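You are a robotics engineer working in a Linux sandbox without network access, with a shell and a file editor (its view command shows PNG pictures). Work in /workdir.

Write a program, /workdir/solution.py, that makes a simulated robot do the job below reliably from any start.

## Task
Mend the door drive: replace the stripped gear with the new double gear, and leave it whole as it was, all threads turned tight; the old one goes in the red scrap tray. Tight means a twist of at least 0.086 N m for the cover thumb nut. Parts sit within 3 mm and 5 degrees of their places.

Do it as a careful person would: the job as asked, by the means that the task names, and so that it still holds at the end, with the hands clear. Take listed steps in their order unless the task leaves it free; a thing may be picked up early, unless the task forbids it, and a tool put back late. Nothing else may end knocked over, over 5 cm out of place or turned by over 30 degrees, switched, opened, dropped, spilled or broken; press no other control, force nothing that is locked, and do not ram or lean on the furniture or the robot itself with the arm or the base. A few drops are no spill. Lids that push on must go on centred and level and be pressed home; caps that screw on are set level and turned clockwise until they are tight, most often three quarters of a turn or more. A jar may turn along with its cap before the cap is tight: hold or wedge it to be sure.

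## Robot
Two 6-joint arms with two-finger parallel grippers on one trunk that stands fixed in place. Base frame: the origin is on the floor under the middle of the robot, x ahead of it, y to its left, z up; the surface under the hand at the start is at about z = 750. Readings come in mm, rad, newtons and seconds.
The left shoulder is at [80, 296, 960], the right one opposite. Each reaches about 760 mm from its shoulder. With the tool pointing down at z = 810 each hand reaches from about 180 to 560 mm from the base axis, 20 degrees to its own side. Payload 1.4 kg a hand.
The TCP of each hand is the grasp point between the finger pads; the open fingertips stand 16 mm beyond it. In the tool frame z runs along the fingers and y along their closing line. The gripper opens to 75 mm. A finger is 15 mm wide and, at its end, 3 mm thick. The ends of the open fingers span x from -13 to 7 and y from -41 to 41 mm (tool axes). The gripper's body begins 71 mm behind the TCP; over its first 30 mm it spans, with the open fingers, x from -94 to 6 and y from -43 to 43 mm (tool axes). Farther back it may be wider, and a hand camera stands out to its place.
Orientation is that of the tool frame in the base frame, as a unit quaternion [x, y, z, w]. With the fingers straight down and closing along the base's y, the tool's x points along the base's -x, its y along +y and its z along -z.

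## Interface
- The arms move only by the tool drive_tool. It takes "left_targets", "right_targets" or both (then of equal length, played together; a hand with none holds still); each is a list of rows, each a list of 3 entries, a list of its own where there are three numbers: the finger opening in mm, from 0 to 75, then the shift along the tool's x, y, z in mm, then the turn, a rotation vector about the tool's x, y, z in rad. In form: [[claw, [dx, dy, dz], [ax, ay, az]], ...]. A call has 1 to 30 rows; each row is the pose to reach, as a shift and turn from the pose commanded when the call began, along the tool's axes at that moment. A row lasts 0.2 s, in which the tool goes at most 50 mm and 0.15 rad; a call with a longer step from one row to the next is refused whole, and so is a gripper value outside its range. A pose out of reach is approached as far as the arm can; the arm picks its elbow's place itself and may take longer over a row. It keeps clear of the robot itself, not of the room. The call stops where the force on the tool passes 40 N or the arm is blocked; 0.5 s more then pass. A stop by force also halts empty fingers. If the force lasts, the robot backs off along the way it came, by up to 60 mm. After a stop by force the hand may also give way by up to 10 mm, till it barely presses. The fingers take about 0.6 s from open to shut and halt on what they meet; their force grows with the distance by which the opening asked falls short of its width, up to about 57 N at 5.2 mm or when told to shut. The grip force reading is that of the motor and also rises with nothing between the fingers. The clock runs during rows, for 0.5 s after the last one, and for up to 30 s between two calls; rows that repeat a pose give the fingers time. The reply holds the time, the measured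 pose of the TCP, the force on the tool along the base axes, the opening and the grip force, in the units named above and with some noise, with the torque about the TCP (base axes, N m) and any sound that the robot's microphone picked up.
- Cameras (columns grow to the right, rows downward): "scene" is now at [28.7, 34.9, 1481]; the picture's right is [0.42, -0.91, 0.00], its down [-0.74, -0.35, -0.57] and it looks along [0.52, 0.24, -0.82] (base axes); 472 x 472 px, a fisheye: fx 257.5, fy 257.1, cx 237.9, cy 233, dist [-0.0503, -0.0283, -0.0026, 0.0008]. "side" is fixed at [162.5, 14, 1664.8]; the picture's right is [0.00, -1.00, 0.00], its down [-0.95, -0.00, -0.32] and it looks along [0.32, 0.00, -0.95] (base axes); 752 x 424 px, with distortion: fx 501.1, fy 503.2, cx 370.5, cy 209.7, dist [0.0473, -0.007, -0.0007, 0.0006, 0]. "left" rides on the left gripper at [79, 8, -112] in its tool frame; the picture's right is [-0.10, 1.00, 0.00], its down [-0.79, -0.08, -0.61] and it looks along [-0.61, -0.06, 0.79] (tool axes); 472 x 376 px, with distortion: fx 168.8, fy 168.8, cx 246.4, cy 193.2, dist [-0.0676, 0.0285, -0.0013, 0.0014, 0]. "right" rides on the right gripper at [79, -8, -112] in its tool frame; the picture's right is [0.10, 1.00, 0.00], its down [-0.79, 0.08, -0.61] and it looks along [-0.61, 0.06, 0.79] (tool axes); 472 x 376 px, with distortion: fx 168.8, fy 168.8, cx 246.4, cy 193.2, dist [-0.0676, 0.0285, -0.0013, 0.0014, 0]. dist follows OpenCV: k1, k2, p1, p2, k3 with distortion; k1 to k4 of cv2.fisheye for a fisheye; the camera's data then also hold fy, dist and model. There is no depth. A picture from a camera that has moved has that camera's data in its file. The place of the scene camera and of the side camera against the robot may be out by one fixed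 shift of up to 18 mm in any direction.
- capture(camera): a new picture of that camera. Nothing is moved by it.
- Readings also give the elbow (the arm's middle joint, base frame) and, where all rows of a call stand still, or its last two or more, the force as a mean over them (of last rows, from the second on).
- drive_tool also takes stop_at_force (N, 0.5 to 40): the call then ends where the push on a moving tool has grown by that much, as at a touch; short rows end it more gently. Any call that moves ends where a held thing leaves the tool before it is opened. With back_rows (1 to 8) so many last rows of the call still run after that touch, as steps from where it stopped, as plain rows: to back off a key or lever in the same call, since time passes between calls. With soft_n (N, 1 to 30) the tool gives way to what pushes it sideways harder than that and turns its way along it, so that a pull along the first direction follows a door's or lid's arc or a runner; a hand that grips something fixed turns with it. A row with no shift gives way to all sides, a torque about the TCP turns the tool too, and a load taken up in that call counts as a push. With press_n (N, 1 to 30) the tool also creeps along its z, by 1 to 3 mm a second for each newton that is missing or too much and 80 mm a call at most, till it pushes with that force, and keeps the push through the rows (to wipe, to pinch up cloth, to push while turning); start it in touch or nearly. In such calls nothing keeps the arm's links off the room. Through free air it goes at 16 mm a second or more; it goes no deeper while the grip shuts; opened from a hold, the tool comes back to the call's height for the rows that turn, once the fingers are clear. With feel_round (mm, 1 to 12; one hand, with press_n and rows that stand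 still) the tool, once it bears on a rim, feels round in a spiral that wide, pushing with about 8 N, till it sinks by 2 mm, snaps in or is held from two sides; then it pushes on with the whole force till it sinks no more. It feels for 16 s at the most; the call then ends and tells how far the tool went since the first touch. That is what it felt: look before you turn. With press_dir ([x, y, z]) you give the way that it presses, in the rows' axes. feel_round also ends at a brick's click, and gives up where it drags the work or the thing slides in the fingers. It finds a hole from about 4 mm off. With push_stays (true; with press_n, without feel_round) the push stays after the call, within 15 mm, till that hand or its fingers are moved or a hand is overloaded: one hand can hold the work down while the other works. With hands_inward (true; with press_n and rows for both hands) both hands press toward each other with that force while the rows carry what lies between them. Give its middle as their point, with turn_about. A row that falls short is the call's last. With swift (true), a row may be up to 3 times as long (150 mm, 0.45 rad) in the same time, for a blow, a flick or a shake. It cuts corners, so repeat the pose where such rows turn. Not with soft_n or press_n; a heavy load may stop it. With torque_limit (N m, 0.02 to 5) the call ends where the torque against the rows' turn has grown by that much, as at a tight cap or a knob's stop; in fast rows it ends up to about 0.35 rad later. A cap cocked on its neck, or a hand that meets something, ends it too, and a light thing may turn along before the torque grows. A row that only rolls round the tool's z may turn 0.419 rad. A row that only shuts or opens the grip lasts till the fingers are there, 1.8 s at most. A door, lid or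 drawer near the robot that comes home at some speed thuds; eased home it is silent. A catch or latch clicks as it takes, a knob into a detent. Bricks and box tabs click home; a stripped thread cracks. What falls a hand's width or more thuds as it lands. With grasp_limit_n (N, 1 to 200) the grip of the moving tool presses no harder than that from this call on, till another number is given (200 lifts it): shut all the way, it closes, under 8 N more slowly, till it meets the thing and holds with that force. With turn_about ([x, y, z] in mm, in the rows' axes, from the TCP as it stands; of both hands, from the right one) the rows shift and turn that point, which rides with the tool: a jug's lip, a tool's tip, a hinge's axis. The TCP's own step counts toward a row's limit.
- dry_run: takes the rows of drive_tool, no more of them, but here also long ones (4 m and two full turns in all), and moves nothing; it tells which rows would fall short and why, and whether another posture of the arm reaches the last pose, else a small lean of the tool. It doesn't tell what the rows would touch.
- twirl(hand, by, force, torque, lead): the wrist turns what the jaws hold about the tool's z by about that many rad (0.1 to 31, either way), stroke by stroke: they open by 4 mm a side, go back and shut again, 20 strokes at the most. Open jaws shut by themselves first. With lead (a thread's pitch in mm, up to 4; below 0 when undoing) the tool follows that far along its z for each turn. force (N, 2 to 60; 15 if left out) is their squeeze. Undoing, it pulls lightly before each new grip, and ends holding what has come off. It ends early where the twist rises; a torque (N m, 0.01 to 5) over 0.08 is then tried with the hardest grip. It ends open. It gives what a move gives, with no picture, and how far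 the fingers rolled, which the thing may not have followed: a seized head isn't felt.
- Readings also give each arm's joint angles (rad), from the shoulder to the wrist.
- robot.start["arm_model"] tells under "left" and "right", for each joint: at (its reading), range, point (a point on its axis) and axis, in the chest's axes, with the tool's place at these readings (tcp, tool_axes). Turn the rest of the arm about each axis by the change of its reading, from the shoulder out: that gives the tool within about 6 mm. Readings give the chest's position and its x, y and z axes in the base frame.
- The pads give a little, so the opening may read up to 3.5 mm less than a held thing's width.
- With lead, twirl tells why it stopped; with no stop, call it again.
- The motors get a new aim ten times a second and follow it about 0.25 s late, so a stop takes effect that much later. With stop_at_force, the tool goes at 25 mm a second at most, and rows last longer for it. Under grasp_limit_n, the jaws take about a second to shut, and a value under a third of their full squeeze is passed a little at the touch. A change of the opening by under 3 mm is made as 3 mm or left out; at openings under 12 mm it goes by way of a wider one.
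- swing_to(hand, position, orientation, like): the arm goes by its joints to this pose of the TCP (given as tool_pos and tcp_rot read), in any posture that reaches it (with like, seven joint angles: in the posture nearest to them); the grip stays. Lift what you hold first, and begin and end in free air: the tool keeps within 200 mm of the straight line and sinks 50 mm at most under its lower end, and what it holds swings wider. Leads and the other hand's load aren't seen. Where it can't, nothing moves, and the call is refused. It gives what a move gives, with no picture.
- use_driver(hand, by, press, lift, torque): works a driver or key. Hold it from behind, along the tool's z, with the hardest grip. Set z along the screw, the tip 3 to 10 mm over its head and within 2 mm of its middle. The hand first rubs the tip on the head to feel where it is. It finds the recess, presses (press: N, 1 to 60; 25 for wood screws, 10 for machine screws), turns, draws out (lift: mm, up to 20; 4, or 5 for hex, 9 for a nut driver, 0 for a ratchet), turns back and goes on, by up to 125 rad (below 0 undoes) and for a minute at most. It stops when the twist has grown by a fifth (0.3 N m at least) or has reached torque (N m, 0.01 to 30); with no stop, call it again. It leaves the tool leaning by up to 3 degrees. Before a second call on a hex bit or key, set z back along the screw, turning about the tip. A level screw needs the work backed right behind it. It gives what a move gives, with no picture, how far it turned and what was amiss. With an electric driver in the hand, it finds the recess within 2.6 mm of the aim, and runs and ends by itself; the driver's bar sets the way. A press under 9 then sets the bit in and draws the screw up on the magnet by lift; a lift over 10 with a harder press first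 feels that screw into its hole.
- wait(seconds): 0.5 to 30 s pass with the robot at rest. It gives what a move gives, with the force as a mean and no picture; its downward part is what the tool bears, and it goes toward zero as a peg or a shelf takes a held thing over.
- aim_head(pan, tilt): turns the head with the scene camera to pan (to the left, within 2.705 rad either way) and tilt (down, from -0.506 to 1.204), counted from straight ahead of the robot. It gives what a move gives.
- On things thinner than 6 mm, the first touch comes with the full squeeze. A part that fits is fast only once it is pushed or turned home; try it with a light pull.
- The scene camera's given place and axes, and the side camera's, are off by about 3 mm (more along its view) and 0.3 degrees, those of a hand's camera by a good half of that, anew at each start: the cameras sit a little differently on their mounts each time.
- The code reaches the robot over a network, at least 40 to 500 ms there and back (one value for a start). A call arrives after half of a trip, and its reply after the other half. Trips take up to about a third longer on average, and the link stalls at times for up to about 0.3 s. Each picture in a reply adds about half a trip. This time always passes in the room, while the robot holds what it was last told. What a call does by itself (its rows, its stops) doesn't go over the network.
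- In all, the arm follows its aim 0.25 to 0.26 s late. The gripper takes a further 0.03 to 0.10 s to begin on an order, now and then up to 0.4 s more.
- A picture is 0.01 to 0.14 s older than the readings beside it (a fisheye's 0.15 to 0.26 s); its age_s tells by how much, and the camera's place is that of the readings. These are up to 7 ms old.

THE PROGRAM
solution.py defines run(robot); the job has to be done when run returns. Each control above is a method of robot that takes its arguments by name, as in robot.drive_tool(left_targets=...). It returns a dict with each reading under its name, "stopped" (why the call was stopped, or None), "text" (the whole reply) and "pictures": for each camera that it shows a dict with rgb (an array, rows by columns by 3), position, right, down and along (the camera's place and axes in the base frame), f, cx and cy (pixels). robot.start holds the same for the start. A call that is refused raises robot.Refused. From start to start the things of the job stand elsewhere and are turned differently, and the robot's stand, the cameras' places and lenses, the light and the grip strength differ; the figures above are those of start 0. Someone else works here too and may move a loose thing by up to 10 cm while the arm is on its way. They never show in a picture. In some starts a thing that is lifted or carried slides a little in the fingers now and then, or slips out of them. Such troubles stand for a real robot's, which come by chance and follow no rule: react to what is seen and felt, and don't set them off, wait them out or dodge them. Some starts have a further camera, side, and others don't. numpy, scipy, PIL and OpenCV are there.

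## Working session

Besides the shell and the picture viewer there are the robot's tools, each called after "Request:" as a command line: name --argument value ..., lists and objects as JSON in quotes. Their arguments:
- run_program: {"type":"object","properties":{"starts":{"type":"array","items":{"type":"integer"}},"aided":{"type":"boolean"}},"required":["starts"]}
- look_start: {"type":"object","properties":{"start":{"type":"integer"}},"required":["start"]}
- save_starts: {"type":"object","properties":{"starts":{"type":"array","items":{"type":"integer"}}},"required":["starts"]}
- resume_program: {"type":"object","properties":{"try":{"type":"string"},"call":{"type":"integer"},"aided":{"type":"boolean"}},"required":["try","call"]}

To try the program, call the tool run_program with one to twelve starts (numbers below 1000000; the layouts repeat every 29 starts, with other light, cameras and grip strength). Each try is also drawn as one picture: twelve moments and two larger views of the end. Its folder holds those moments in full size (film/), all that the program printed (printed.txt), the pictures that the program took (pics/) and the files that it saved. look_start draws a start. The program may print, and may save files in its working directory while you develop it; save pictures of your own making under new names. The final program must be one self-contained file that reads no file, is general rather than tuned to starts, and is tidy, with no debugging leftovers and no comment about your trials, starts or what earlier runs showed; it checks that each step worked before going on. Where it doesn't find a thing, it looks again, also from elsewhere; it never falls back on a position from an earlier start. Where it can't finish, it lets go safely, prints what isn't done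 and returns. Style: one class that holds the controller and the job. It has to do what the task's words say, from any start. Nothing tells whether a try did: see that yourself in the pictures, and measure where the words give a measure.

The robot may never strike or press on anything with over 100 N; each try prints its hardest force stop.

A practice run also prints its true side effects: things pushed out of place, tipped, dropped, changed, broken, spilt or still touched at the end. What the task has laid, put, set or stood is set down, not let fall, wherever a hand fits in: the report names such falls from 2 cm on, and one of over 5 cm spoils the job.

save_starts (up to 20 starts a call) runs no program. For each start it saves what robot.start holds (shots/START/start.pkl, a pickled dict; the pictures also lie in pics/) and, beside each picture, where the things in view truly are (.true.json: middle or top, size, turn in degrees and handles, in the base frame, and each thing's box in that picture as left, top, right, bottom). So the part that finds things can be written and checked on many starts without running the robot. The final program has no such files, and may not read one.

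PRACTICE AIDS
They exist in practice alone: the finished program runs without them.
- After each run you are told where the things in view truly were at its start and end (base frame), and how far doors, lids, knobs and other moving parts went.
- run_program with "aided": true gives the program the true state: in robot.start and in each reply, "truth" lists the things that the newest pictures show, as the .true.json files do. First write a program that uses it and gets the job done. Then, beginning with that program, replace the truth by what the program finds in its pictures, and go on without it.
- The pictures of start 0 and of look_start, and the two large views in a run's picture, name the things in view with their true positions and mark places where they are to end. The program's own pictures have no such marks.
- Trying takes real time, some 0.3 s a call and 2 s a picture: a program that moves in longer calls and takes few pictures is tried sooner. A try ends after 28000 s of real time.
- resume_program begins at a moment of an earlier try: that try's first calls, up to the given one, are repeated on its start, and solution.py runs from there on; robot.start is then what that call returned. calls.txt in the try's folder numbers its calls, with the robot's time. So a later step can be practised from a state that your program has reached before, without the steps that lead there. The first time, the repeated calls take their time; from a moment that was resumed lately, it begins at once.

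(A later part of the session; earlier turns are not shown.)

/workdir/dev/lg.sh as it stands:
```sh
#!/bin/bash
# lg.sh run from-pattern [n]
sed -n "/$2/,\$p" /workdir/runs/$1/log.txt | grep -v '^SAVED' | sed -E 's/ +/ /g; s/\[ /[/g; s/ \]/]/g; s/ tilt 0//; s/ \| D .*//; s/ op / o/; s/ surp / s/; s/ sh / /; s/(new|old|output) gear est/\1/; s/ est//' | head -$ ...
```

```bash
cd /workdir; dev/lg.sh 017_start4 '== fit the new gear' 150 160
```

```text
===== fit the new gear
164 340s close_in G [-146.6 116.2 48.4] h 0.00 s[0.2 -0.1 1.8] 0.96 0.93 o31.6 | new [-146.2 115.4 -0.] 0.0 true [-146.4 115.3 -0.5] 24
 spot True new [-147.3 114.8 2.7] 0.0 true [-146.4 115.3 -0.5] 24 
 spot True new [-147.5 114.7 4.1] 0.0 true [-146.4 115.3 -0.5] 24 166 close_in G [-149.1 115.3 32.6] o31.6
 spot True new [-148.8 115. 6.1] -0.0 true [-146.4 115.3 -0.5] 24 168 close_in G [-150.1 115.1 22.8] o31.6
 spot True new [-148.3 114.9 6.2] -0.0 true [-146.4 115.3 -0.5] 24 170 close_in G [-150.8 115.2 24.2] o31.6
 spot True new [-147.8 114.1 6.3] 0.3 true [-146.4 115.3 0.5] 24 173 grasp G [-148.7 113.6 25.8] o10.8
175 354s thread_on G [-28.5 26.6 101.2] h 0.01 s[0.3 -1. 0.5] 0.90 1.00 o10.8 | new [-27.8 27.1 81.7] 0.5 true [-25.5 28.3 78.5] 24
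177 356s thread_on G [-28.1 27.4 87.4] h -0.00 s[-0. -1. -0.1] 0.93 0.99 o10.8 | new [-27.3 27.8 67.9] -0.0 true [-26.2 29. 64.5] 24
180 359s thread_on G [-27.6 31.1 85.1] h 0.01 s[-0.6 2.5 0.7] 0.96 1.00 o10.8 | new [-26.5 31.6 65.6] 0.5 true [-24.7 33.2 61.5] 24
 gauge [-0. 0. -3.6]
182 362s thread_on G [-29.2 27.5 88.1] h 0.01 s[-0.5 -0.2 -0.7] 0.93 1.00 o10.8 | new [-28.5 28. 65.] 0.5 true [-25.5 29.7 65.5] 26 tilt 6
 gauge [0. -0. -3.]
184 364s thread_on G [-31.1 25.7 87.6] h 0.01 s[0.3 -0.4 -4.8] 0.92 0.99 o10.5 | new [-30.8 26.1 61.4] 0.5 true [-26.2 27.6 64.5] 29 tilt 12
188 368s thread_on G [-34.8 24.3 85.6] h 0.01 s[-0.2 -0. 5.5] 0.92 1.00 o10.5 | new [-34.9 24.6 59.5] 0.5 true [-27.6 26.2 63.5] 36 tilt 26
190 371s work_home G [-36. 24.4 85.2] h 0.00 s[0.6 -1.7 -0.5] 0.93 0.99 o10.5 | new [-25.7 28. 59.5] 0.1 true [-29. 26.2 63.5] 36 tilt 28
192 375s work_home G [-36.9 24.4 84.8] h 0.00 s[0. 0.1 1.5] 0.93 0.97 o10.5 | new [-26.5 28. 59.1] 0.2 true [-29. 26.2 63.5] 36 tilt 29
194 377s work_home G [-37.3 23.7 84.5] h 0.07 s[-0.3 0.1 0.] 0.91 0.98 o10.5 | new [-27. 27.9 58.8] 4.0 true [-29. 26.2 63.5] 40 tilt 29
196 379s work_home G [-37.4 22.7 84.3] h 0.13 s[-0.1 1.3 -0.1] 0.88 0.96 o10.5 | new [-27.4 27.5 58.7] 7.3 true [-29.7 26.9 63.5] 44 tilt 29
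198 382s work_home G [-38. 23.9 84.4] h 0.01 s[0.1 -0.7 0.1] 0.93 0.99 o10.5 | new [-27.6 27.7 58.8] 0.8 true [-29.7 26.9 62.5] 37 tilt 29
200 384s work_home G [-38.4 24.9 84.2] h -0.05 s[0.2 -0.8 0.3] 0.95 0.98 o10.5 | new [-27.8 28. 58.6] -2.6 true [-30.4 26.2 62.5] 34 tilt 29
202 387s work_home G [-38.8 25.8 84.1] h -0.11 s[0.4 -0.2 0.1] 0.97 0.97 o10.5 | new [-28.1 28.2 58.4] -6.1 true [-31.1 26.9 62.5] 30 tilt 29
204 392s work_home G [-38.4 22.3 83.3] h 0.21 s[-0.9 1.9 0.] 0.87 0.98 o10.5 | new [-29. 27.7 57.6] 11.9 true [-30.4 26.2 62.5] 48 tilt 28
206 397s work_home G [-40.2 27.1 83.6] h -0.18 s[0. -1.5 -0.1] 0.97 0.96 o10.5 | new [-29.3 28.9 57.9] -10.5 true [-31.8 27.6 61.5] 26 tilt 29
208 404s work_home G [-38.9 21. 82.5] h 0.30 s[-0.7 1.2 0.7] 0.92 0.99 o10.5 | new [-30.2 27.3 56.8] 17.4 true [-31.1 25.5 61.5] 54 tilt 28
211 412s work_home G [-41.4 29.1 82.9] h -0.29 s[-0.2 -0.4 0.5] 0.96 0.95 o10.5 | new [-30.5 29.9 57.2] -16.4 true [-33.2 29. 61.5] 20 tilt 28
213 415s draw_off G [-38. 26.8 92.9] h -0.29 s[-0.1 -0. -1.2] 0.94 0.94 o10.5 | new [-27.5 27.4 67.] -16.4 true [-30.4 26.2 71.5] 20 tilt 28
 spot True tray [210.2 63.6 -0.] 3.3 true [205.1 62.2 0.] 0 
 spot True cover [9.6 -71.9 -2.5] 2.0 true [5.7 -75. 0.] 0 
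216 420s lay_aside G [-152.1 69. 45.4] h 0.00 s[-0.7 -1.5 0.4] 0.97 0.95 o10.5 | new [-142.2 72.5 19.5] 0.0 true [-142.1 70. 23.5] 36 tilt 28
 set_down 217 lag -1.9 Fz 2.4 z 3.9
 set_down 218 lag 1.8 Fz 6.4 z 3.6
 set_down 219 lag 5.6 Fz 7.6 z 3.4
222 429s lay_aside G [-154.6 70.9 58.9] h 0.00 s[-0.8 1.1 0.3] 0.94 0.96 o31.6 | new [-142.4 74.6 0.] 0.1 true [-139.3 71.4 -0.5] 33
 spot False new [-142.4 74.6 0.] 0.1 true [-139.3 71.4 -0.5] 33 
 spot True new [-139.1 71.6 -0.] 0.1 true [-139.3 71.4 -0.5] 33 
226 443s overlook G [-138.4 68.8 100.2] h 0.00 s[1.8 -2.6 1.] 0.90 0.91 o31.6 | new [-139.1 71.6 -0.] 0.1 true [-139.3 71.4 -0.5] 33
 spot True new [-140.9 70.9 2.] 0.1 true [-139.3 71.4 -0.5] 33 
228 446s close_in G [-142.9 71.4 47.] h 0.00 s[-0.1 0.2 -0.6] 0.90 0.88 o31.6 | new [-140.9 70.9 2.] 0.1 true [-139.3 71.4 -0.5] 33
 spot True new [-141.3 71.1 2.5] 0.1 true [-139.3 71.4 -0.5] 33 
 spot True new [-141. 69.9 3.3] 0.1 true [-139.3 71.4 -0.5] 33 230 close_in G [-143.5 69.9 30.9] o31.6
 spot True new [-140.9 69.5 2.9] 0.1 true [-139.3 71.4 -0.5] 33 232 close_in G [-143.3 69.1 21.5] o31.6
 spot True new [-140.5 69. 2.3] 0.5 true [-140. 70.7 0.5] 33 234 grasp G [-143.8 69.4 20.9] o10.5
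236 457s thread_on G [-30.9 27.4 100.7] h 0.00 s[-0.8 0.2 0.4] 0.90 1.00 o10.5 | new [-27.7 27.3 82.1] 0.2 true [-26.2 29. 80.5] 33
238 459s thread_on G [-30. 27.6 87.3] h 0.00 s[0.2 -1.6 -0.2] 0.94 1.00 o10.5 | new [-26.7 27.5 68.7] 0.2 true [-26.2 29. 66.5] 33
241 462s thread_on G [-28.9 31.1 82.7] h 0.01 s[-0.3 2.5 0.6] 0.97 1.00 o10.5 | new [-25.5 31.1 64.2] 0.5 true [-24.7 33.2 61.5] 33
 gauge [1.6 -0.1 -2.2]
243 464s thread_on G [-34. 28.5 82.7] h 0.01 s[-0.2 -0. -0.2] 0.96 1.00 o10.5 | new [-29.1 28.4 61.9] 0.3 true [-29. 30.4 62.5] 33
246 468s thread_on G [-31.9 27.2 73.5] h 0.00 s[0. -0.1 -0.2] 0.99 1.00 o10.5 | new [-27. 27.1 52.7] 0.3 true [-27.6 29. 52.5] 33 tilt 1
248 470s work_home G [-32. 27.3 66.7] h -0.00 s[0.1 -1.8 0.] 0.99 1.00 o10.5 | new [-25.8 27.9 45.9] -0.2 true [-27.6 29. 45.5] 33 tilt 1
250 472s work_home G [-32.2 27.7 56.8] h -0.00 s[-0. -0. 0.2] 0.98 0.98 o10.5 | new [-25.9 28.3 36.] -0.0 true [-27.6 29. 36.5] 33 tilt 1
 nut [-145. 14.8 -0.5] -108 0 | cover [5.7 -75. 0.] 0 0 | output gear [-216.4 55.2 0.] -1 0 | old gear [-132.9 -62.2 -0.5] 0 0 | new gear [-27.6 29. 35.5] 33 0 
===== fit the output gear
254 480s close_in G [-218.1 53.9 36.3] h 0.01 s[-0.7 -0.9 0.5] 0.88 0.91 o31.6 | output [-215.2 55.4 -2.3] -0.0 true [-216.4 55.2 0.] -1
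 spot True output [-215.1 55.1 -2.] -0.0 true [-216.4 55.2 0.] -1 
 spot True output [-214.8 55.2 -1.] -0.0 true [-216.4 55.2 0.] -1 256 close_in G [-218.3 54.4 21.1] o31.6
 spot True output [-214.6 54.8 -0.8] -0.0 true [-216.4 55.2 0.] -1 258 close_in G [-219. 53.8 11.7] o31.6
 spot True output [-213.8 54.1 -0.3] -0.0 true [-215.7 55.9 0.] -1 260 close_in G [-215.2 53.8 13.6] o31.6
 spot True output [-212.6 53.9 -0.5] 0.5 true [-215. 55.2 0.] 0 262 grasp G [-213.6 54.3 14.6] o12.4
264 494s thread_on G [-2.8 25.7 112.5] h 0.00 s[-0.6 -1.1 1.] 0.89 0.99 o12.4 | output [-1.9 25.6 97.4] 0.2 true [-3.5 29. 98.] 0
266 496s thread_on G [-2.7 25.8 97.8] h 0.00 s[0.1 -2. -0.1] 0.91 0.97 o12.4 | output [-1.8 25.6 82.7] 0.0 true [-3.5 27.6 83.] 0 tilt 1
269 499s thread_on G [-2.4 31.5 90.8] h 0.01 s[-0.7 2.6 0.6] 0.95 0.99 o12.4 | output [-1.4 31.4 75.7] 0.7 true [-2.8 33.9 76.] 0 tilt 1
 gauge [-0.2 0. 0.3]
271 501s thread_on G [-1.6 29.3 90.7] h 0.01 s[-0. 0.2 -0.1] 0.93 0.97 o12.4 | output [-0.8 29.2 75.9] 0.5 true [-2.1 31.8 76.] 0 tilt 1
273 504s thread_on G [-0.2 26.7 90.6] h 0.00 s[0. -0.1 0.3] 0.94 0.99 o12.4 | output [0.6 26.5 75.8] 0.3 true [-0.7 29. 76.] 0
275 506s thread_on G [-2.3 26.9 81.7] h 0.01 s[0.5 -0.1 -0.6] 0.98 1.00 o12.4 | output [-1.6 26.7 66.8] 0.4 true [-2.8 29.7 67.] 0 tilt 1
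277 508s work_home G [-2.3 27. 81.6] h 0.00 s[-0.3 0.1 0.6] 0.97 0.99 o12.4 | output [-0.5 28.1 66.8] 0.3 true [-2.8 29.7 67.] 0 tilt 1
279 512s work_home G [-2.1 27.6 56.9] h 0.00 s[-0.3 0.5 -0.4] 1.00 1.00 o12.4 | output [-0.4 28.7 42.] 0.3 true [-2.8 29.7 43.] 0 tilt 1
 nut [-145. 14.8 -0.5] -108 0 | cover [5.7 -75. 0.] 0 0 | output gear [-2.1 29. 43.] 0 0 | old gear [-132.9 -62.2 -0.5] 0 0 | new gear [-27.6 29. 35.5] 33 0 | d
===== fit the cover
283 521s close_in G [9.3 -72.9 51.8] h 0.04 s[0.4 0.7 -0.2] 0.77 0.58 o75.0 | cover [9.6 -71.9 -2.5] 2.0 true [5.7 -75. 0.] 0
 spot True cover [7. -75.9 -2.8] 0.5 true [5.7 -75. 0.] 0 
 spot True cover [7.2 -78.1 -2.9] 0.3 true [5.7 -75. 0.] 0 285 close_in G [4.2 -75.7 24.6] o75.0
 spot True cover [6.6 -78.6 -2.6] 0.2 true [5.7 -75. 0.] 0 287 close_in G [4.3 -77.9 13.4] o75.0
 spot True cover [5.5 -78.4 -1.4] 0.1 true [5.7 -75. 0.] 0 289 close_in G [4.9 -80. 12.9] o75.0
 spot True cover [7. -78.3 -1.6] 0.2 true [5.7 -76.4 0.] 0 292 grasp G [2.8 -77.7 14.] o53.6
294 537s thread_on G [-8.4 26.1 78.3] h 0.01 s[-0.7 -2.1 0.2] 0.99 1.00 o53.6 | cover [-4.4 25.9 62.7] 0.1 true [-4.2 28.3 63.] 0 tilt 1
296 539s thread_on G [-7.2 29.2 64.7] h 0.01 s[-0.2 0.4 0.3] 1.00 1.00 o53.6 | cover [-3.1 29.1 49.1] 0.3 true [-2.8 31.1 49.] 1 tilt 1
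299 542s thread_on G [-6.2 32.1 61.8] h 0.02 s[-0.3 2.7 0.3] 0.97 0.94 o53.6 | cover [-2.1 32. 46.2] 0.7 true [-2.8 33.9 46.] 1
 gauge [0. 0. -1.7]
301 544s thread_on G [-3.8 28.1 61.6] h 0.01 s[0.1 0.1 -0.2] 1.00 1.00 o53.6 | cover [0.4 27.9 44.3] 0.5 true [0. 29.7 46.] 1
304 548s thread_on G [-6.4 27.5 49.8] h 0.01 s[-0.1 0.3 -0.8] 1.00 1.00 o53.6 | cover [-2.4 27.2 32.5] 0.5 true [-2.1 29. 34.] 1
306 550s work_home G [-6.4 27.6 48.3] h 0.01 s[0.2 -2.1 0.6] 1.00 1.00 o53.6 | cover [-2.3 27.3 31.] 0.4 true [-2.1 29. 33.] 1
 nut [-145. 14.8 -0.5] -108 0 | cover [-2.1 29. 33.] 1 0 | output gear [-2.1 29. 43.] 0 0 | old gear [-132.9 -62.2 -0.5] 0 0 | new gear [-27.6 29. 35.5] 33 0 | 
===== screw the nut tight
310 558s close_in G [-154.9 12.5 36.] h 0.01 s[-4. -0. 0.2] 0.89 0.62 o37.8 | nut [-148.9 13.1 2.6] -0.2 true [-145. 14.8 -0.5] -108
 spot True nut [-150.6 13.7 2.] -0.2 true [-145. 14.8 -0.5] -108 
 spot True nut [-150.4 14.8 2.2] -0.2 true [-145. 14.8 -0.5] -108 312 close_in G [-154.1 13.5 20.1] o37.8
 spot True nut [-147.8 13.8 0.8] -0.2 true [-145. 14.8 -0.5] -108 314 close_in G [-153.4 15.3 8.8] o37.8
 spot True nut [-145.8 12.2 -0.8] -0.2 true [-145. 14.8 -0.5] -108 316 close_in G [-150.6 13.5 8.9] o37.8
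 spot True nut [-144.8 11.7 -0.6] 0.5 true [-142.8 14.1 0.5] -108 tilt 1 319 grasp G [-143.1 11.5 8.4] o16.7
321 573s thread_on G [-0.2 30.3 105.5] h 0.01 s[-0.7 0.6 0.3] 0.99 0.99 o16.7 | nut [-1.9 30.3 96.5] 0.4 true [-3.5 31.8 96.5] -108 tilt 1
323 575s thread_on G [0.5 27.4 91.4] h 0.01 s[0. 0.6 -0.1] 0.98 0.96 o16.7 | nut [-1.2 27.5 82.4] 0.3 true [-3.5 29. 82.5] -108 tilt 1
326 579s thread_on G [1.3 27.9 80.2] h 0.01 s[0.2 0.6 0.3] 1.00 1.00 o16.7 | nut [-0.3 27.9 71.2] 0.3 true [-2.1 29. 71.5] -108
 gauge [-4. 0.3 4.8]
328 581s thread_on G [2. 28. 80.2] h 0.01 s[-0.4 0.4 -0.1] 0.99 0.99 o16.7 | nut [-3.7 28.4 76.1] 0.3 true [-2.1 29. 71.5] -108
330 583s thread_on G [11.4 29.1 80.9] h 0.01 s[0.5 -0.2 0.] 0.99 0.98 o16.7 | nut [5.8 29.5 76.6] 0.4 true [7.1 29.7 72.5] -108 tilt 1
332 586s thread_on G [9.7 28.8 80.6] h 0.01 s[-0. 0.1 0.] 0.99 0.98 o16.7 | nut [4.1 29.2 76.4] 0.4 true [5.7 29.7 72.5] -108 tilt 2
334 588s thread_on G [9.7 28.7 80.6] h 0.01 s[-0. -0. 0.3] 0.99 0.98 o16.7 | nut [4.1 29.1 76.3] 0.4 true [5.7 29.7 72.5] -108 tilt 2
336 590s thread_on G [9.5 28.9 80.6] h 0.01 s[0.1 0.2 0.1] 0.99 0.98 o16.7 | nut [3.9 29.4 76.3] 0.4 true [4.9 30.4 72.5] -108 tilt 1
338 592s thread_on G [9.5 28.9 80.5] h 0.01 s[0.1 -0.1 -0.4] 0.99 0.98 o16.7 | nut [3.9 29.4 76.1] 0.3 true [4.9 30.4 72.5] -108 tilt 2
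340 594s thread_on G [9.5 28.9 80.4] h 0.01 s[0. 0.1 -0.1] 0.99 0.99 o16.7 | nut [4. 29.3 76.] 0.3 true [4.9 30.4 72.5] -108 tilt 2
342 597s thread_on G [9.3 29.4 80.3] h 0.01 s[0.1 0.3 0.2] 0.99 0.98 o16.7 | nut [3.8 29.9 75.7] 0.3 true [4.9 30.4 72.5] -108 tilt 3
344 599s thread_on G [4.5 28.8 83.8] h 0.01 s[-0.1 0. 0.3] 0.98 0.96 o16.7 | nut [-1. 29.3 79.3] 0.4 true [0.7 30.4 75.5] -108 tilt 3
 gauge [3. -0.2 -3.3]
347 603s thread_on G [-11.6 25.6 75.1] h 0.01 s[-0.6 0.1 -0.4] 0.99 0.99 o16.7 | nut [-14.4 25.8 67.4] 0.4 true [-15.6 26.9 67.5] -108 tilt 6
 turn 0.01>2.01 got 2.01 tw -0.011 lag [-3.7 4.3 7. -2. -5.5 5.8] o16.7 rise 4.8
 turn 2.01>-1.49 got -1.49 tw 0.052 lag [-5.4 9.8 -2.7 3.9 -1.9 -8.] o16.7 rise 4.1
352 623s swing_back G [-1.7 27.8 80.9] h 2.01 s[0.1 -1. 0.3] 0.99 1.00 o37.5 | nut [-0.7 28.6 71.1] 0.2 true [-14.1 29.7 67.5] -151
354 626s grasp G [-7.7 27.3 80.8] h 2.01 s[-1.3 0.4 -0.2] 0.99 0.98 o16.4 | nut [-0.7 28.7 71.1] 0.1 true [-11.3 35.4 67.5] -176
 turn 2.01>-1.49 got -1.49 tw 0.039 lag [-0.7 17.2 -2.5 -2.6 2.9 -7.2] o16.4 rise 3.6
358 644s swing_back G [0.7 30.2 80.4] h 2.01 s[0.8 2.7 0.3] 0.98 1.00 o38.4 | nut [-0.8 28.8 70.6] 0.1 true [2.8 42.4 66.5] 30
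361 649s grip_nut G [-0.4 28.5 78.4] h 2.01 s[0.1 -0.3 0.] 0.99 1.00 o38.1 | nut [-0.8 28.9 70.6] 0.1 true [-9.2 43.1 66.5] 29
364 654s grip_nut G [1.7 28.9 79.1] h 2.01 s[0.5 0.5 -0.] 0.99 1.00 o38.1 | nut [-0.9 29. 70.6] 0.2 true [-9.2 43.1 66.5] 29
366 656s grip_nut G [-2. 28.5 75.1] h 2.01 s[-0.7 -0.4 -0.9] 0.97 1.00 o38.1 | nut [-0.9 29.1 70.6] 0.2 true [-9.2 43.1 66.5] 29
368 658s grip_nut G [-1.6 29.3 77.6] h 2.01 s[0. 0.3 -0.2] 0.98 1.00 o38.1 | nut [-0.9 29.3 70.6] 0.2 true [-9.2 43.1 66.5] 29
371 663s grip_nut G [1.3 30.3 78.3] h 2.01 s[0.3 0.1 0.3] 0.97 1.00 o38.1 | nut [-1. 29.3 70.6] 0.2 true [-8.5 45.3 66.5] 52
Traceback (most recent call last):
 File "/workdir/dev/rec.py", line 81, in g
 try: f()
 ~^^
 File "/workdir/dev/job.py", line 1224, in screw_nut_on
 self.grip_nut(arm, lean, first)
 ~~~~~~~~~~~~~^^^^^^^^^^^^^^^^^^
 File "/workdir/dev/job.py", line 1144, in grip_nut
 raise Trouble("the nut could not be gripped")
job.Trouble: the nut could not be gripped
```

```bash
cd /workdir; dev/lg.sh 017_start19 '== fit the new gear' 170 150 | grep -v "^ File\|^ try\|^ ~\|Traceback" 
```

```text
===== fit the new gear
168 320s close_in G [-211.1 27.1 44.5] h -0.01 s[1. -0.3 -0.6] 0.92 1.00 o32.4 | new [-211.7 27.5 -0.] 0.0 true [-212. 27. -0.5] 99
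 spot True new [-212.7 25.9 1.9] -0.0 true [-212. 27. -0.5] 99 
 spot True new [-212.9 25.4 1.7] 0.0 true [-212. 27. -0.5] 99 170 close_in G [-213.5 25. 30.8] o32.4
 spot True new [-212.8 25.1 2.5] 0.0 true [-212. 27. -0.5] 99 172 close_in G [-213. 24.5 19.1] o32.4
 spot True new [-212.6 25. 2.3] 0.0 true [-212. 27. -0.5] 99 174 close_in G [-213.2 22.8 18.9] o32.4
 spot True new [-210.5 25.6 2.2] -0.7 true [-212. 27. 0.5] 99 177 grasp G [-211.7 25.6 21.3] o10.8
179 333s thread_on G [-25. 22. 102.1] h -0.01 s[0.7 -1.7 1.] 0.89 0.99 o10.4 | new [-23.8 22. 83.] -0.5 true [-26. 24. 81.5] 103 tilt 1
181 334s thread_on G [-24.9 22.7 87.4] h -0.01 s[1. -0.6 -0.] 0.88 0.99 o10.4 | new [-23.7 22.6 68.3] -0.5 true [-26. 25. 67.5] 103 tilt 2
184 337s thread_on G [-27.1 24.9 82.4] h 0.00 s[-2.4 1.6 0.4] 0.88 0.99 o10.4 | new [-25.9 24.9 63.3] 0.0 true [-28. 27. 61.5] 104 tilt 1
 gauge [1. -0. -1.3]
187 340s thread_on G [-28.6 22.7 72.] h -0.00 s[-0.5 0.4 -0.4] 0.86 0.98 o10.4 | new [-26.5 22.7 51.5] -0.0 true [-29. 25. 51.5] 104 tilt 1
189 342s work_home G [-28.5 22.8 65.4] h -0.01 s[-0. -0.2 -0.2] 0.86 0.99 o10.4 | new [-24. 23.3 44.9] -0.4 true [-29. 25. 44.5] 103 tilt 1
191 344s work_home G [-28.5 23. 56.8] h -0.01 s[0.5 -0.4 0.3] 0.90 1.00 o10.4 | new [-24.1 23.6 36.3] -0.5 true [-29. 25. 36.5] 103 tilt 1
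 nut [-144. 14. -0.5] -144 0 | cover [4. -73. 0.] 1 0 | output gear [-145. 78. 0.] 9 0 | old gear [-133. -66. -0.5] 1 0 | new gear [-29. 25. 35.5] 103
===== fit the output gear
195 351s close_in G [-142.2 76.5 36.9] h -0.01 s[0.1 -0.2 0.1] 0.96 0.95 o31.7 | output [-141.7 76.8 -1.1] 0.0 true [-145. 78. 0.] 9
 spot True output [-142.4 76.7 -0.6] 0.0 true [-145. 78. 0.] 9 
 spot True output [-141.6 76.3 -0.5] 0.0 true [-145. 78. 0.] 9 197 close_in G [-143.2 76.4 22.2] o31.7
 spot True output [-141.8 76.1 0.3] 0.0 true [-144. 78. 0.] 9 199 close_in G [-142.9 76.6 13.9] o31.7
 spot True output [-140.2 77.7 0.3] -0.4 true [-143. 80. 0.] 14 201 grasp G [-141.9 78.1 14.6] o13.0
203 360s thread_on G [0.5 20.6 111.6] h -0.01 s[1.3 -2.7 0.8] 0.91 0.98 o13.0 | output [2.1 20.4 97.4] -0.5 true [-4. 24. 99.] 13
205 362s thread_on G [0.4 21.4 97.5] h -0.01 s[1.3 -1.5 -0.1] 0.87 0.96 o13.0 | output [2. 21.2 83.3] -0.6 true [-3. 25. 84.] 13 tilt 1
208 365s thread_on G [-2.7 26.8 89.2] h 0.00 s[-2.3 2.2 0.6] 0.88 0.98 o13.0 | output [-0.9 26.6 75.] 0.1 true [-6. 30. 76.] 14 tilt 1
 gauge [-0.7 0. 1.]
210 367s thread_on G [-0.9 23.6 89.2] h -0.00 s[-0.3 -0.2 -0.4] 0.88 0.98 o13.0 | output [0. 23.5 75.9] -0.2 true [-5. 27. 76.] 14 tilt 1
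212 369s thread_on G [-0.7 23.3 89.1] h -0.00 s[-0. 0. 0.1] 0.88 0.99 o13.0 | output [0.3 23.2 75.9] -0.2 true [-4. 27. 76.] 14 tilt 1
214 371s thread_on G [-0.7 23. 89.] h 0.00 s[-0. -0.2 -0.] 0.87 0.97 o13.0 | output [0.2 22.9 75.7] 0.1 true [-4. 27. 76.] 14 tilt 1
216 372s thread_on G [1.1 23.9 89.1] h 0.00 s[0.2 0.1 -0.1] 0.87 0.97 o13.0 | output [2. 23.9 75.8] 0.0 true [-3. 28. 76.] 14 tilt 1
219 376s thread_on G [-0.1 20.9 80.] h -0.00 s[-0.3 0.1 -0.] 0.87 0.97 o13.0 | output [0.8 20.8 66.7] -0.1 true [-4. 25. 67.] 14 tilt 1
221 377s work_home G [-0. 21. 80.] h -0.00 s[1.4 -1.3 0.3] 0.87 0.98 o13.0 | output [0.9 23. 66.7] -0.1 true [-4. 25. 67.] 13 tilt 1
223 381s work_home G [-0.1 22.3 55.7] h -0.00 s[-0.2 0.2 -0.3] 0.91 1.00 o13.0 | output [0.9 24.2 42.5] -0.1 true [-4. 25. 43.] 13 tilt 2
 nut [-144. 14. -0.5] -144 0 | cover [4. -73. 0.] 1 0 | output gear [-3. 25. 43.] 11 0 | old gear [-133. -65. -0.5] 1 0 | new gear [-29. 25. 35.5] 103
===== fit the cover
227 388s close_in G [3.6 -68.7 49.7] h 0.03 s[1. 1. 1.] 0.68 0.67 o74.5 | cover [4.1 -69.9 -5.3] 1.5 true [68. -96. 0.] 3
 spot False cover [4.1 -69.9 -5.3] 1.5 true [68. -96. 0.] 3 
 spot True cover [68.4 -93.5 -0.] 2.8 true [68. -96. 0.] 3 
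233 406s overlook G [70.4 -95.9 99.6] h 0.01 s[3.3 -1.7 1.2] 0.81 0.86 o74.5 | cover [68.4 -93.5 -0.] 2.8 true [68. -96. 0.] 3
 spot True cover [74. -99.4 -1.8] 3.5 true [68. -96. 0.] 3 
235 407s close_in G [71.8 -95.7 47.8] h 0.06 s[-1.4 3.9 -4.5] 0.88 0.84 o74.5 | cover [74. -99.4 -1.8] 3.5 true [68. -96. 0.] 3
 spot True cover [75.1 -98.1 -6.7] 3.0 true [68. -96. 0.] 3 
 spot True cover [74.8 -99.8 -6.9] 2.7 true [68. -96. 0.] 3 237 close_in G [75.4 -98. 22.7] o74.5
 spot True cover [74.6 -100.7 -6.9] 2.4 true [68. -96. 0.] 3 239 close_in G [73.9 -100.1 10.6] o74.5
 spot True cover [75.2 -101.9 -7.1] 2.8 true [68. -97. 0.] 3 241 grasp G [73.7 -101.4 8.] o54.0
243 420s thread_on G [-1.9 19.8 73.5] h -0.01 s[0.7 -2.2 -0.7] 1.00 1.00 o53.6 | cover [-0.5 19.4 58.5] -0.2 true [-2. 23. 54.] -1 tilt 3
245 422s thread_on G [-2.2 22.4 65.3] h -0.01 s[0.3 0.3 1.1] 1.00 1.00 o53.6 | cover [-0.7 21.9 50.2] -0.0 true [-2. 25. 46.] 0 tilt 3
248 426s thread_on G [-3.9 24.4 65.3] h -0.00 s[-2.7 2.1 0.7] 1.00 1.00 o53.6 | cover [-2.4 24.2 50.3] 0.1 true [-4. 27. 46.] 0 tilt 2
 gauge [-0. 0. -5.8]
250 427s thread_on G [-0.8 26.7 65.2] h -0.01 s[-0. -0. -0.4] 1.00 1.00 o53.6 | cover [0.8 26.6 44.3] 0.0 true [-1. 29. 46.] 0 tilt 2
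252 429s thread_on G [-2.2 23.1 65.] h -0.00 s[0.1 0.4 -0.1] 1.00 1.00 o53.6 | cover [-0.7 22.8 44.2] 0.2 true [-2. 26. 46.] 0 tilt 2
255 432s thread_on G [-0.2 24.3 64.7] h -0.00 s[0.1 -0.1 0.3] 1.00 1.00 o53.6 | cover [1.3 24.2 43.9] 0.2 true [0. 27. 46.] 0 tilt 2
257 435s thread_on G [-1.3 22.7 64.7] h -0.00 s[-0.4 0. -0.3] 1.00 1.00 o53.6 | cover [0.1 22.4 43.8] 0.1 true [-1. 25. 46.] 0 tilt 2
260 438s thread_on G [1. 24.8 64.4] h -0.00 s[0.2 0.1 0.2] 1.00 1.00 o53.6 | cover [2.5 24.7 43.6] 0.1 true [1. 27. 46.] 0 tilt 2
262 440s thread_on G [-1.1 23.3 64.3] h -0.00 s[-0. -0.1 -0.3] 1.00 1.00 o53.6 | cover [0.3 23. 43.5] 0.2 true [-1. 26. 46.] 0 tilt 2
265 444s thread_on G [-0.4 23.7 64.2] h -0.00 s[0.6 -0.2 -0.1] 1.00 1.00 o53.6 | cover [1.1 23.5 43.4] 0.2 true [-1. 26. 46.] 0 tilt 2
268 449s thread_on G [-0.7 23.8 64.1] h -0.00 s[-0.1 0. 0.1] 1.00 1.00 o53.6 | cover [0.8 23.6 43.3] 0.2 true [-1. 26. 46.] 0 tilt 2
271 452s thread_on G [-0.8 24.7 64.] h -0.00 s[-0.3 0.4 0.1] 1.00 1.00 o53.6 | cover [0.7 24.5 43.1] 0.1 true [-1. 27. 46.] 0 tilt 2
274 455s thread_on G [-1.2 24.2 63.9] h -0.00 s[-0.4 0. 0.2] 1.00 1.00 o53.6 | cover [0.4 24. 43.1] 0.1 true [-1. 26. 46.] 0 tilt 2
277 458s thread_on G [-0.8 24.1 63.8] h -0.00 s[-0. 0.1 -0.1] 1.00 1.00 o53.6 | cover [0.7 23.9 43.] 0.2 true [-1. 26. 46.] 0 tilt 2
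280 461s thread_on G [-1.4 22.7 63.8] h -0.00 s[0.5 -0.3 0.1] 0.99 1.00 o53.6 | cover [0.1 22.5 42.9] 0.1 true [-1. 25. 46.] 0 tilt 2
283 465s thread_on G [-0. 23.8 63.7] h -0.00 s[-0.4 0.3 -0.2] 1.00 1.00 o53.6 | cover [1.5 23.6 42.8] 0.1 true [0. 26. 46.] 0 tilt 2
286 468s thread_on G [-0.6 22.3 63.6] h -0.00 s[0.1 0. -0.1] 0.99 1.00 o53.6 | cover [0.8 22.1 42.7] 0.1 true [-1. 25. 46.] 0 tilt 2
289 472s thread_on G [-1.1 24. 63.4] h -0.00 s[0.4 -0.7 -0.2] 1.00 1.00 o53.6 | cover [0.4 23.8 42.6] 0.3 true [-1. 26. 46.] 0 tilt 2
 spot True tray [206.2 66.3 -0.] -1.0 true [205. 62. 0.] 0 
292 478s lay_aside G [4.5 -80.8 37.6] h -0.00 s[-0.7 0.2 -0.9] 0.69 0.52 o53.6 | cover [5.7 -81. 16.7] 0.2 true [4. -77. 25.] 0 tilt 3
 set_down 293 lag -3.8 Fz 1.5 z 2.1
 set_down 294 lag -0.8 Fz -1.7 z 1.2
 set_down 295 lag -1.9 Fz 0.0 z -3.9
 set_down 296 lag 0.2 Fz 2.6 z -5.8
 set_down 297 lag 2.4 Fz 3.8 z -7.6
 set_down 298 lag 6.0 Fz 4.7 z -8.0
301 489s lay_aside G [7.9 -79. 42.6] h -0.01 s[1. -1.3 -0.5] 0.70 0.38 o74.9 | cover [9.5 -79. 0.] 0.0 true [9. -74. 0.] 0
 spot True cover [12.6 -76.9 -5.4] -0.0 true [9. -74. 0.] 0 
303 491s close_in G [12.8 -76.1 51.9] h -0.00 s[1.5 1.2 2.1] 0.74 0.39 o74.9 | cover [12.6 -76.9 -5.4] -0.0 true [9. -74. 0.] 0
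 spot True cover [14.2 -75.9 -4.] 0.0 true [9. -74. 0.] 0 
 spot True cover [14.6 -78.5 -4.3] -0.6 true [9. -74. 0.] 0 305 close_in G [14.1 -77.4 24.2] o74.9
 spot True cover [14.5 -79.4 -4.4] -1.0 true [9. -74. 0.] 0 307 close_in G [14.2 -78.7 12.8] o74.9
 spot True cover [14.6 -80.6 -4.2] -0.1 true [9. -76. 0.] 0 309 grasp G [12.5 -80.8 9.5] o54.0
311 503s thread_on G [-2.2 24.9 75.1] h -0.00 s[0.6 1. -0.5] 0.98 0.96 o53.6 | cover [-0.2 24.9 61.5] 0.3 true [-4. 25. 59.] 0 tilt 1
313 504s thread_on G [-3. 24.8 61.8] h -0.00 s[-2. 1.1 -0.5] 0.97 0.94 o53.6 | cover [-1. 24.9 48.1] 0.5 true [-5. 25. 46.] 0 tilt 1
316 507s thread_on G [-2.6 24.9 53.2] h -0.00 s[-1. 1. 1.3] 0.99 0.98 o53.6 | cover [-0.5 25. 39.5] 0.4 true [-4. 25. 37.] 0
 gauge [0. 0. 5.]
318 509s thread_on G [-1.7 25.5 53.2] h -0.00 s[-0.2 -0.1 0.1] 0.98 0.96 o53.6 | cover [0.4 25.6 44.5] 0.4 true [-4. 26. 37.] 0
320 512s thread_on G [-1.2 25.3 53.2] h -0.00 s[-0. -0.1 0.] 0.99 0.98 o53.6 | cover [0.9 25.5 44.5] 0.3 true [-3. 26. 37.] 0
322 514s thread_on G [-1.3 25.1 53.3] h -0.00 s[-0. -0. -0.1] 0.99 0.98 o53.6 | cover [0.8 25.4 44.5] 0.4 true [-3. 26. 37.] 0
325 518s thread_on G [-1.7 23.9 49.3] h -0.00 s[-0.3 -0. -0.1] 0.99 0.98 o53.6 | cover [0.4 24.1 40.5] 0.4 true [-3. 25. 33.] 0
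327 520s work_home G [-1.6 23.8 49.2] h -0.00 s[1.5 -1.6 0.7] 1.00 1.00 o53.6 | cover [0.4 24. 40.5] 0.4 true [-3. 25. 33.] 0
329 521s work_home G [-1.5 24.2 49.2] h 0.01 s[0.8 -0.4 -0.3] 0.99 0.98 o53.6 | cover [0.6 24.4 40.5] 1.0 true [-3. 25. 33.] 0
331 523s work_home G [-1.3 24.6 49.3] h -0.00 s[-0.1 -0.5 -0.1] 0.98 0.96 o53.6 | cover [0.8 24.8 40.6] 0.3 true [-3. 26. 33.] 0
333 525s work_home G [-1.4 24.6 49.3] h -0.00 s[0.3 -0.5 -0.4] 0.99 0.98 o53.6 | cover [0.8 24.9 40.6] 0.4 true [-3. 26. 33.] 0
335 527s work_home G [-1.4 24.3 49.5] h -0.00 s[-2.3 2.1 0.5] 1.00 1.00 o53.6 | cover [0.6 24.5 40.8] 0.4 true [-3. 26. 33.] 0
337 529s work_home G [-1.3 24.1 49.4] h -0.00 s[0. -0.1 -0.3] 1.00 1.00 o53.6 | cover [0.8 24.3 40.7] 0.4 true [-3. 25. 33.] 0
339 531s work_home G [-1.4 24.3 49.4] h -0.00 s[1.8 -1.6 0.4] 1.00 1.00 o53.6 | cover [0.6 24.4 40.7] 0.4 true [-3. 26. 33.] 0 tilt 1
341 533s work_home G [-1.3 24. 49.2] h -0.00 s[-1.3 1.1 -0.4] 0.99 0.98 o53.6 | cover [0.8 24.2 40.5] 0.5 true [-3. 25. 33.] 0
343 537s draw_off G [-2. 22.5 89.9] h -0.00 s[1.5 -1.4 -1.1] 0.99 0.98 o53.6 | cover [-0. 22.6 81.2] 0.3 true [-4. 25. 74.] 0 tilt 1
 spot True tray [206.3 66.3 -0.] -1.2 true [205. 62. 0.] 0 
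346 541s lay_aside G [2.7 -81.2 28.2] h -0.02 s[-2.1 0.2 0.6] 0.72 0.61 o53.6 | cover [4.8 -81.1 19.5] -0.8 true [2. -77. 16.] -1 tilt 2
 set_down 347 lag -0.6 Fz 0.4 z 5.4
 set_down 348 lag 2.1 Fz 4.5 z 4.1
 set_down 349 lag 5.9 Fz 7.0 z 3.9
352 549s lay_aside G [7.3 -77.6 41.8] h -0.00 s[1.9 -0.6 -1.] 0.76 0.54 o74.9 | cover [9.4 -77.8 0.] -0.3 true [7. -83. 0.] 0
 spot True cover [11.3 -85.7 -5.3] 0.5 true [7. -83. 0.] 0 
354 551s close_in G [10.3 -83.8 47.3] h 0.01 s[-0.6 1.2 -0.1] 0.85 0.65 o74.9 | cover [11.3 -85.7 -5.3] 0.5 true [7. -83. 0.] 0
 spot True cover [11.4 -85.7 -5.9] 0.5 true [7. -83. 0.] 0 
 spot True cover [11.1 -87.6 -5.8] 0.0 true [7. -83. 0.] 0 356 close_in G [10.5 -86.2 21.7] o74.9
 spot True cover [11. -88.6 -5.6] -0.5 true [7. -83. 0.] 0 358 close_in G [10.4 -87.3 11.1] o74.9
 spot True cover [10.4 -88.7 -5.2] 0.3 true [7. -84. 0.] 0 360 grasp G [10.9 -89. 9.3] o54.0
 STOP 361 stopped in row 6 (left hand): the held thing left the tool; the commanded pose is now the measured one
 TEXT 361 stopped in row 6 (left hand): the held thing left the tool; the commanded pose is now the measured one
 ("fit the cover", lambda: self.put_on(self.cover, COVER_PLACE)),
 if self.held_right(arm, yaw) and self.thread_on(arm, yaw):
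 go(arm, *self.carry_pose(arm, np.r_[self.seat(thing)[:2], thing.perch + above], yaw))
 raise Trouble(f"the {arm.name} arm was stopped on its way: {stopped}")
job.Trouble: the left arm was stopped on its way: stopped in row 6 (left hand): the held thing left the tool; the commanded pose is now the measured o

 spot True tray [206.4 66.8 -0.] -0.7 true [205. 62. 0.] 0 
```

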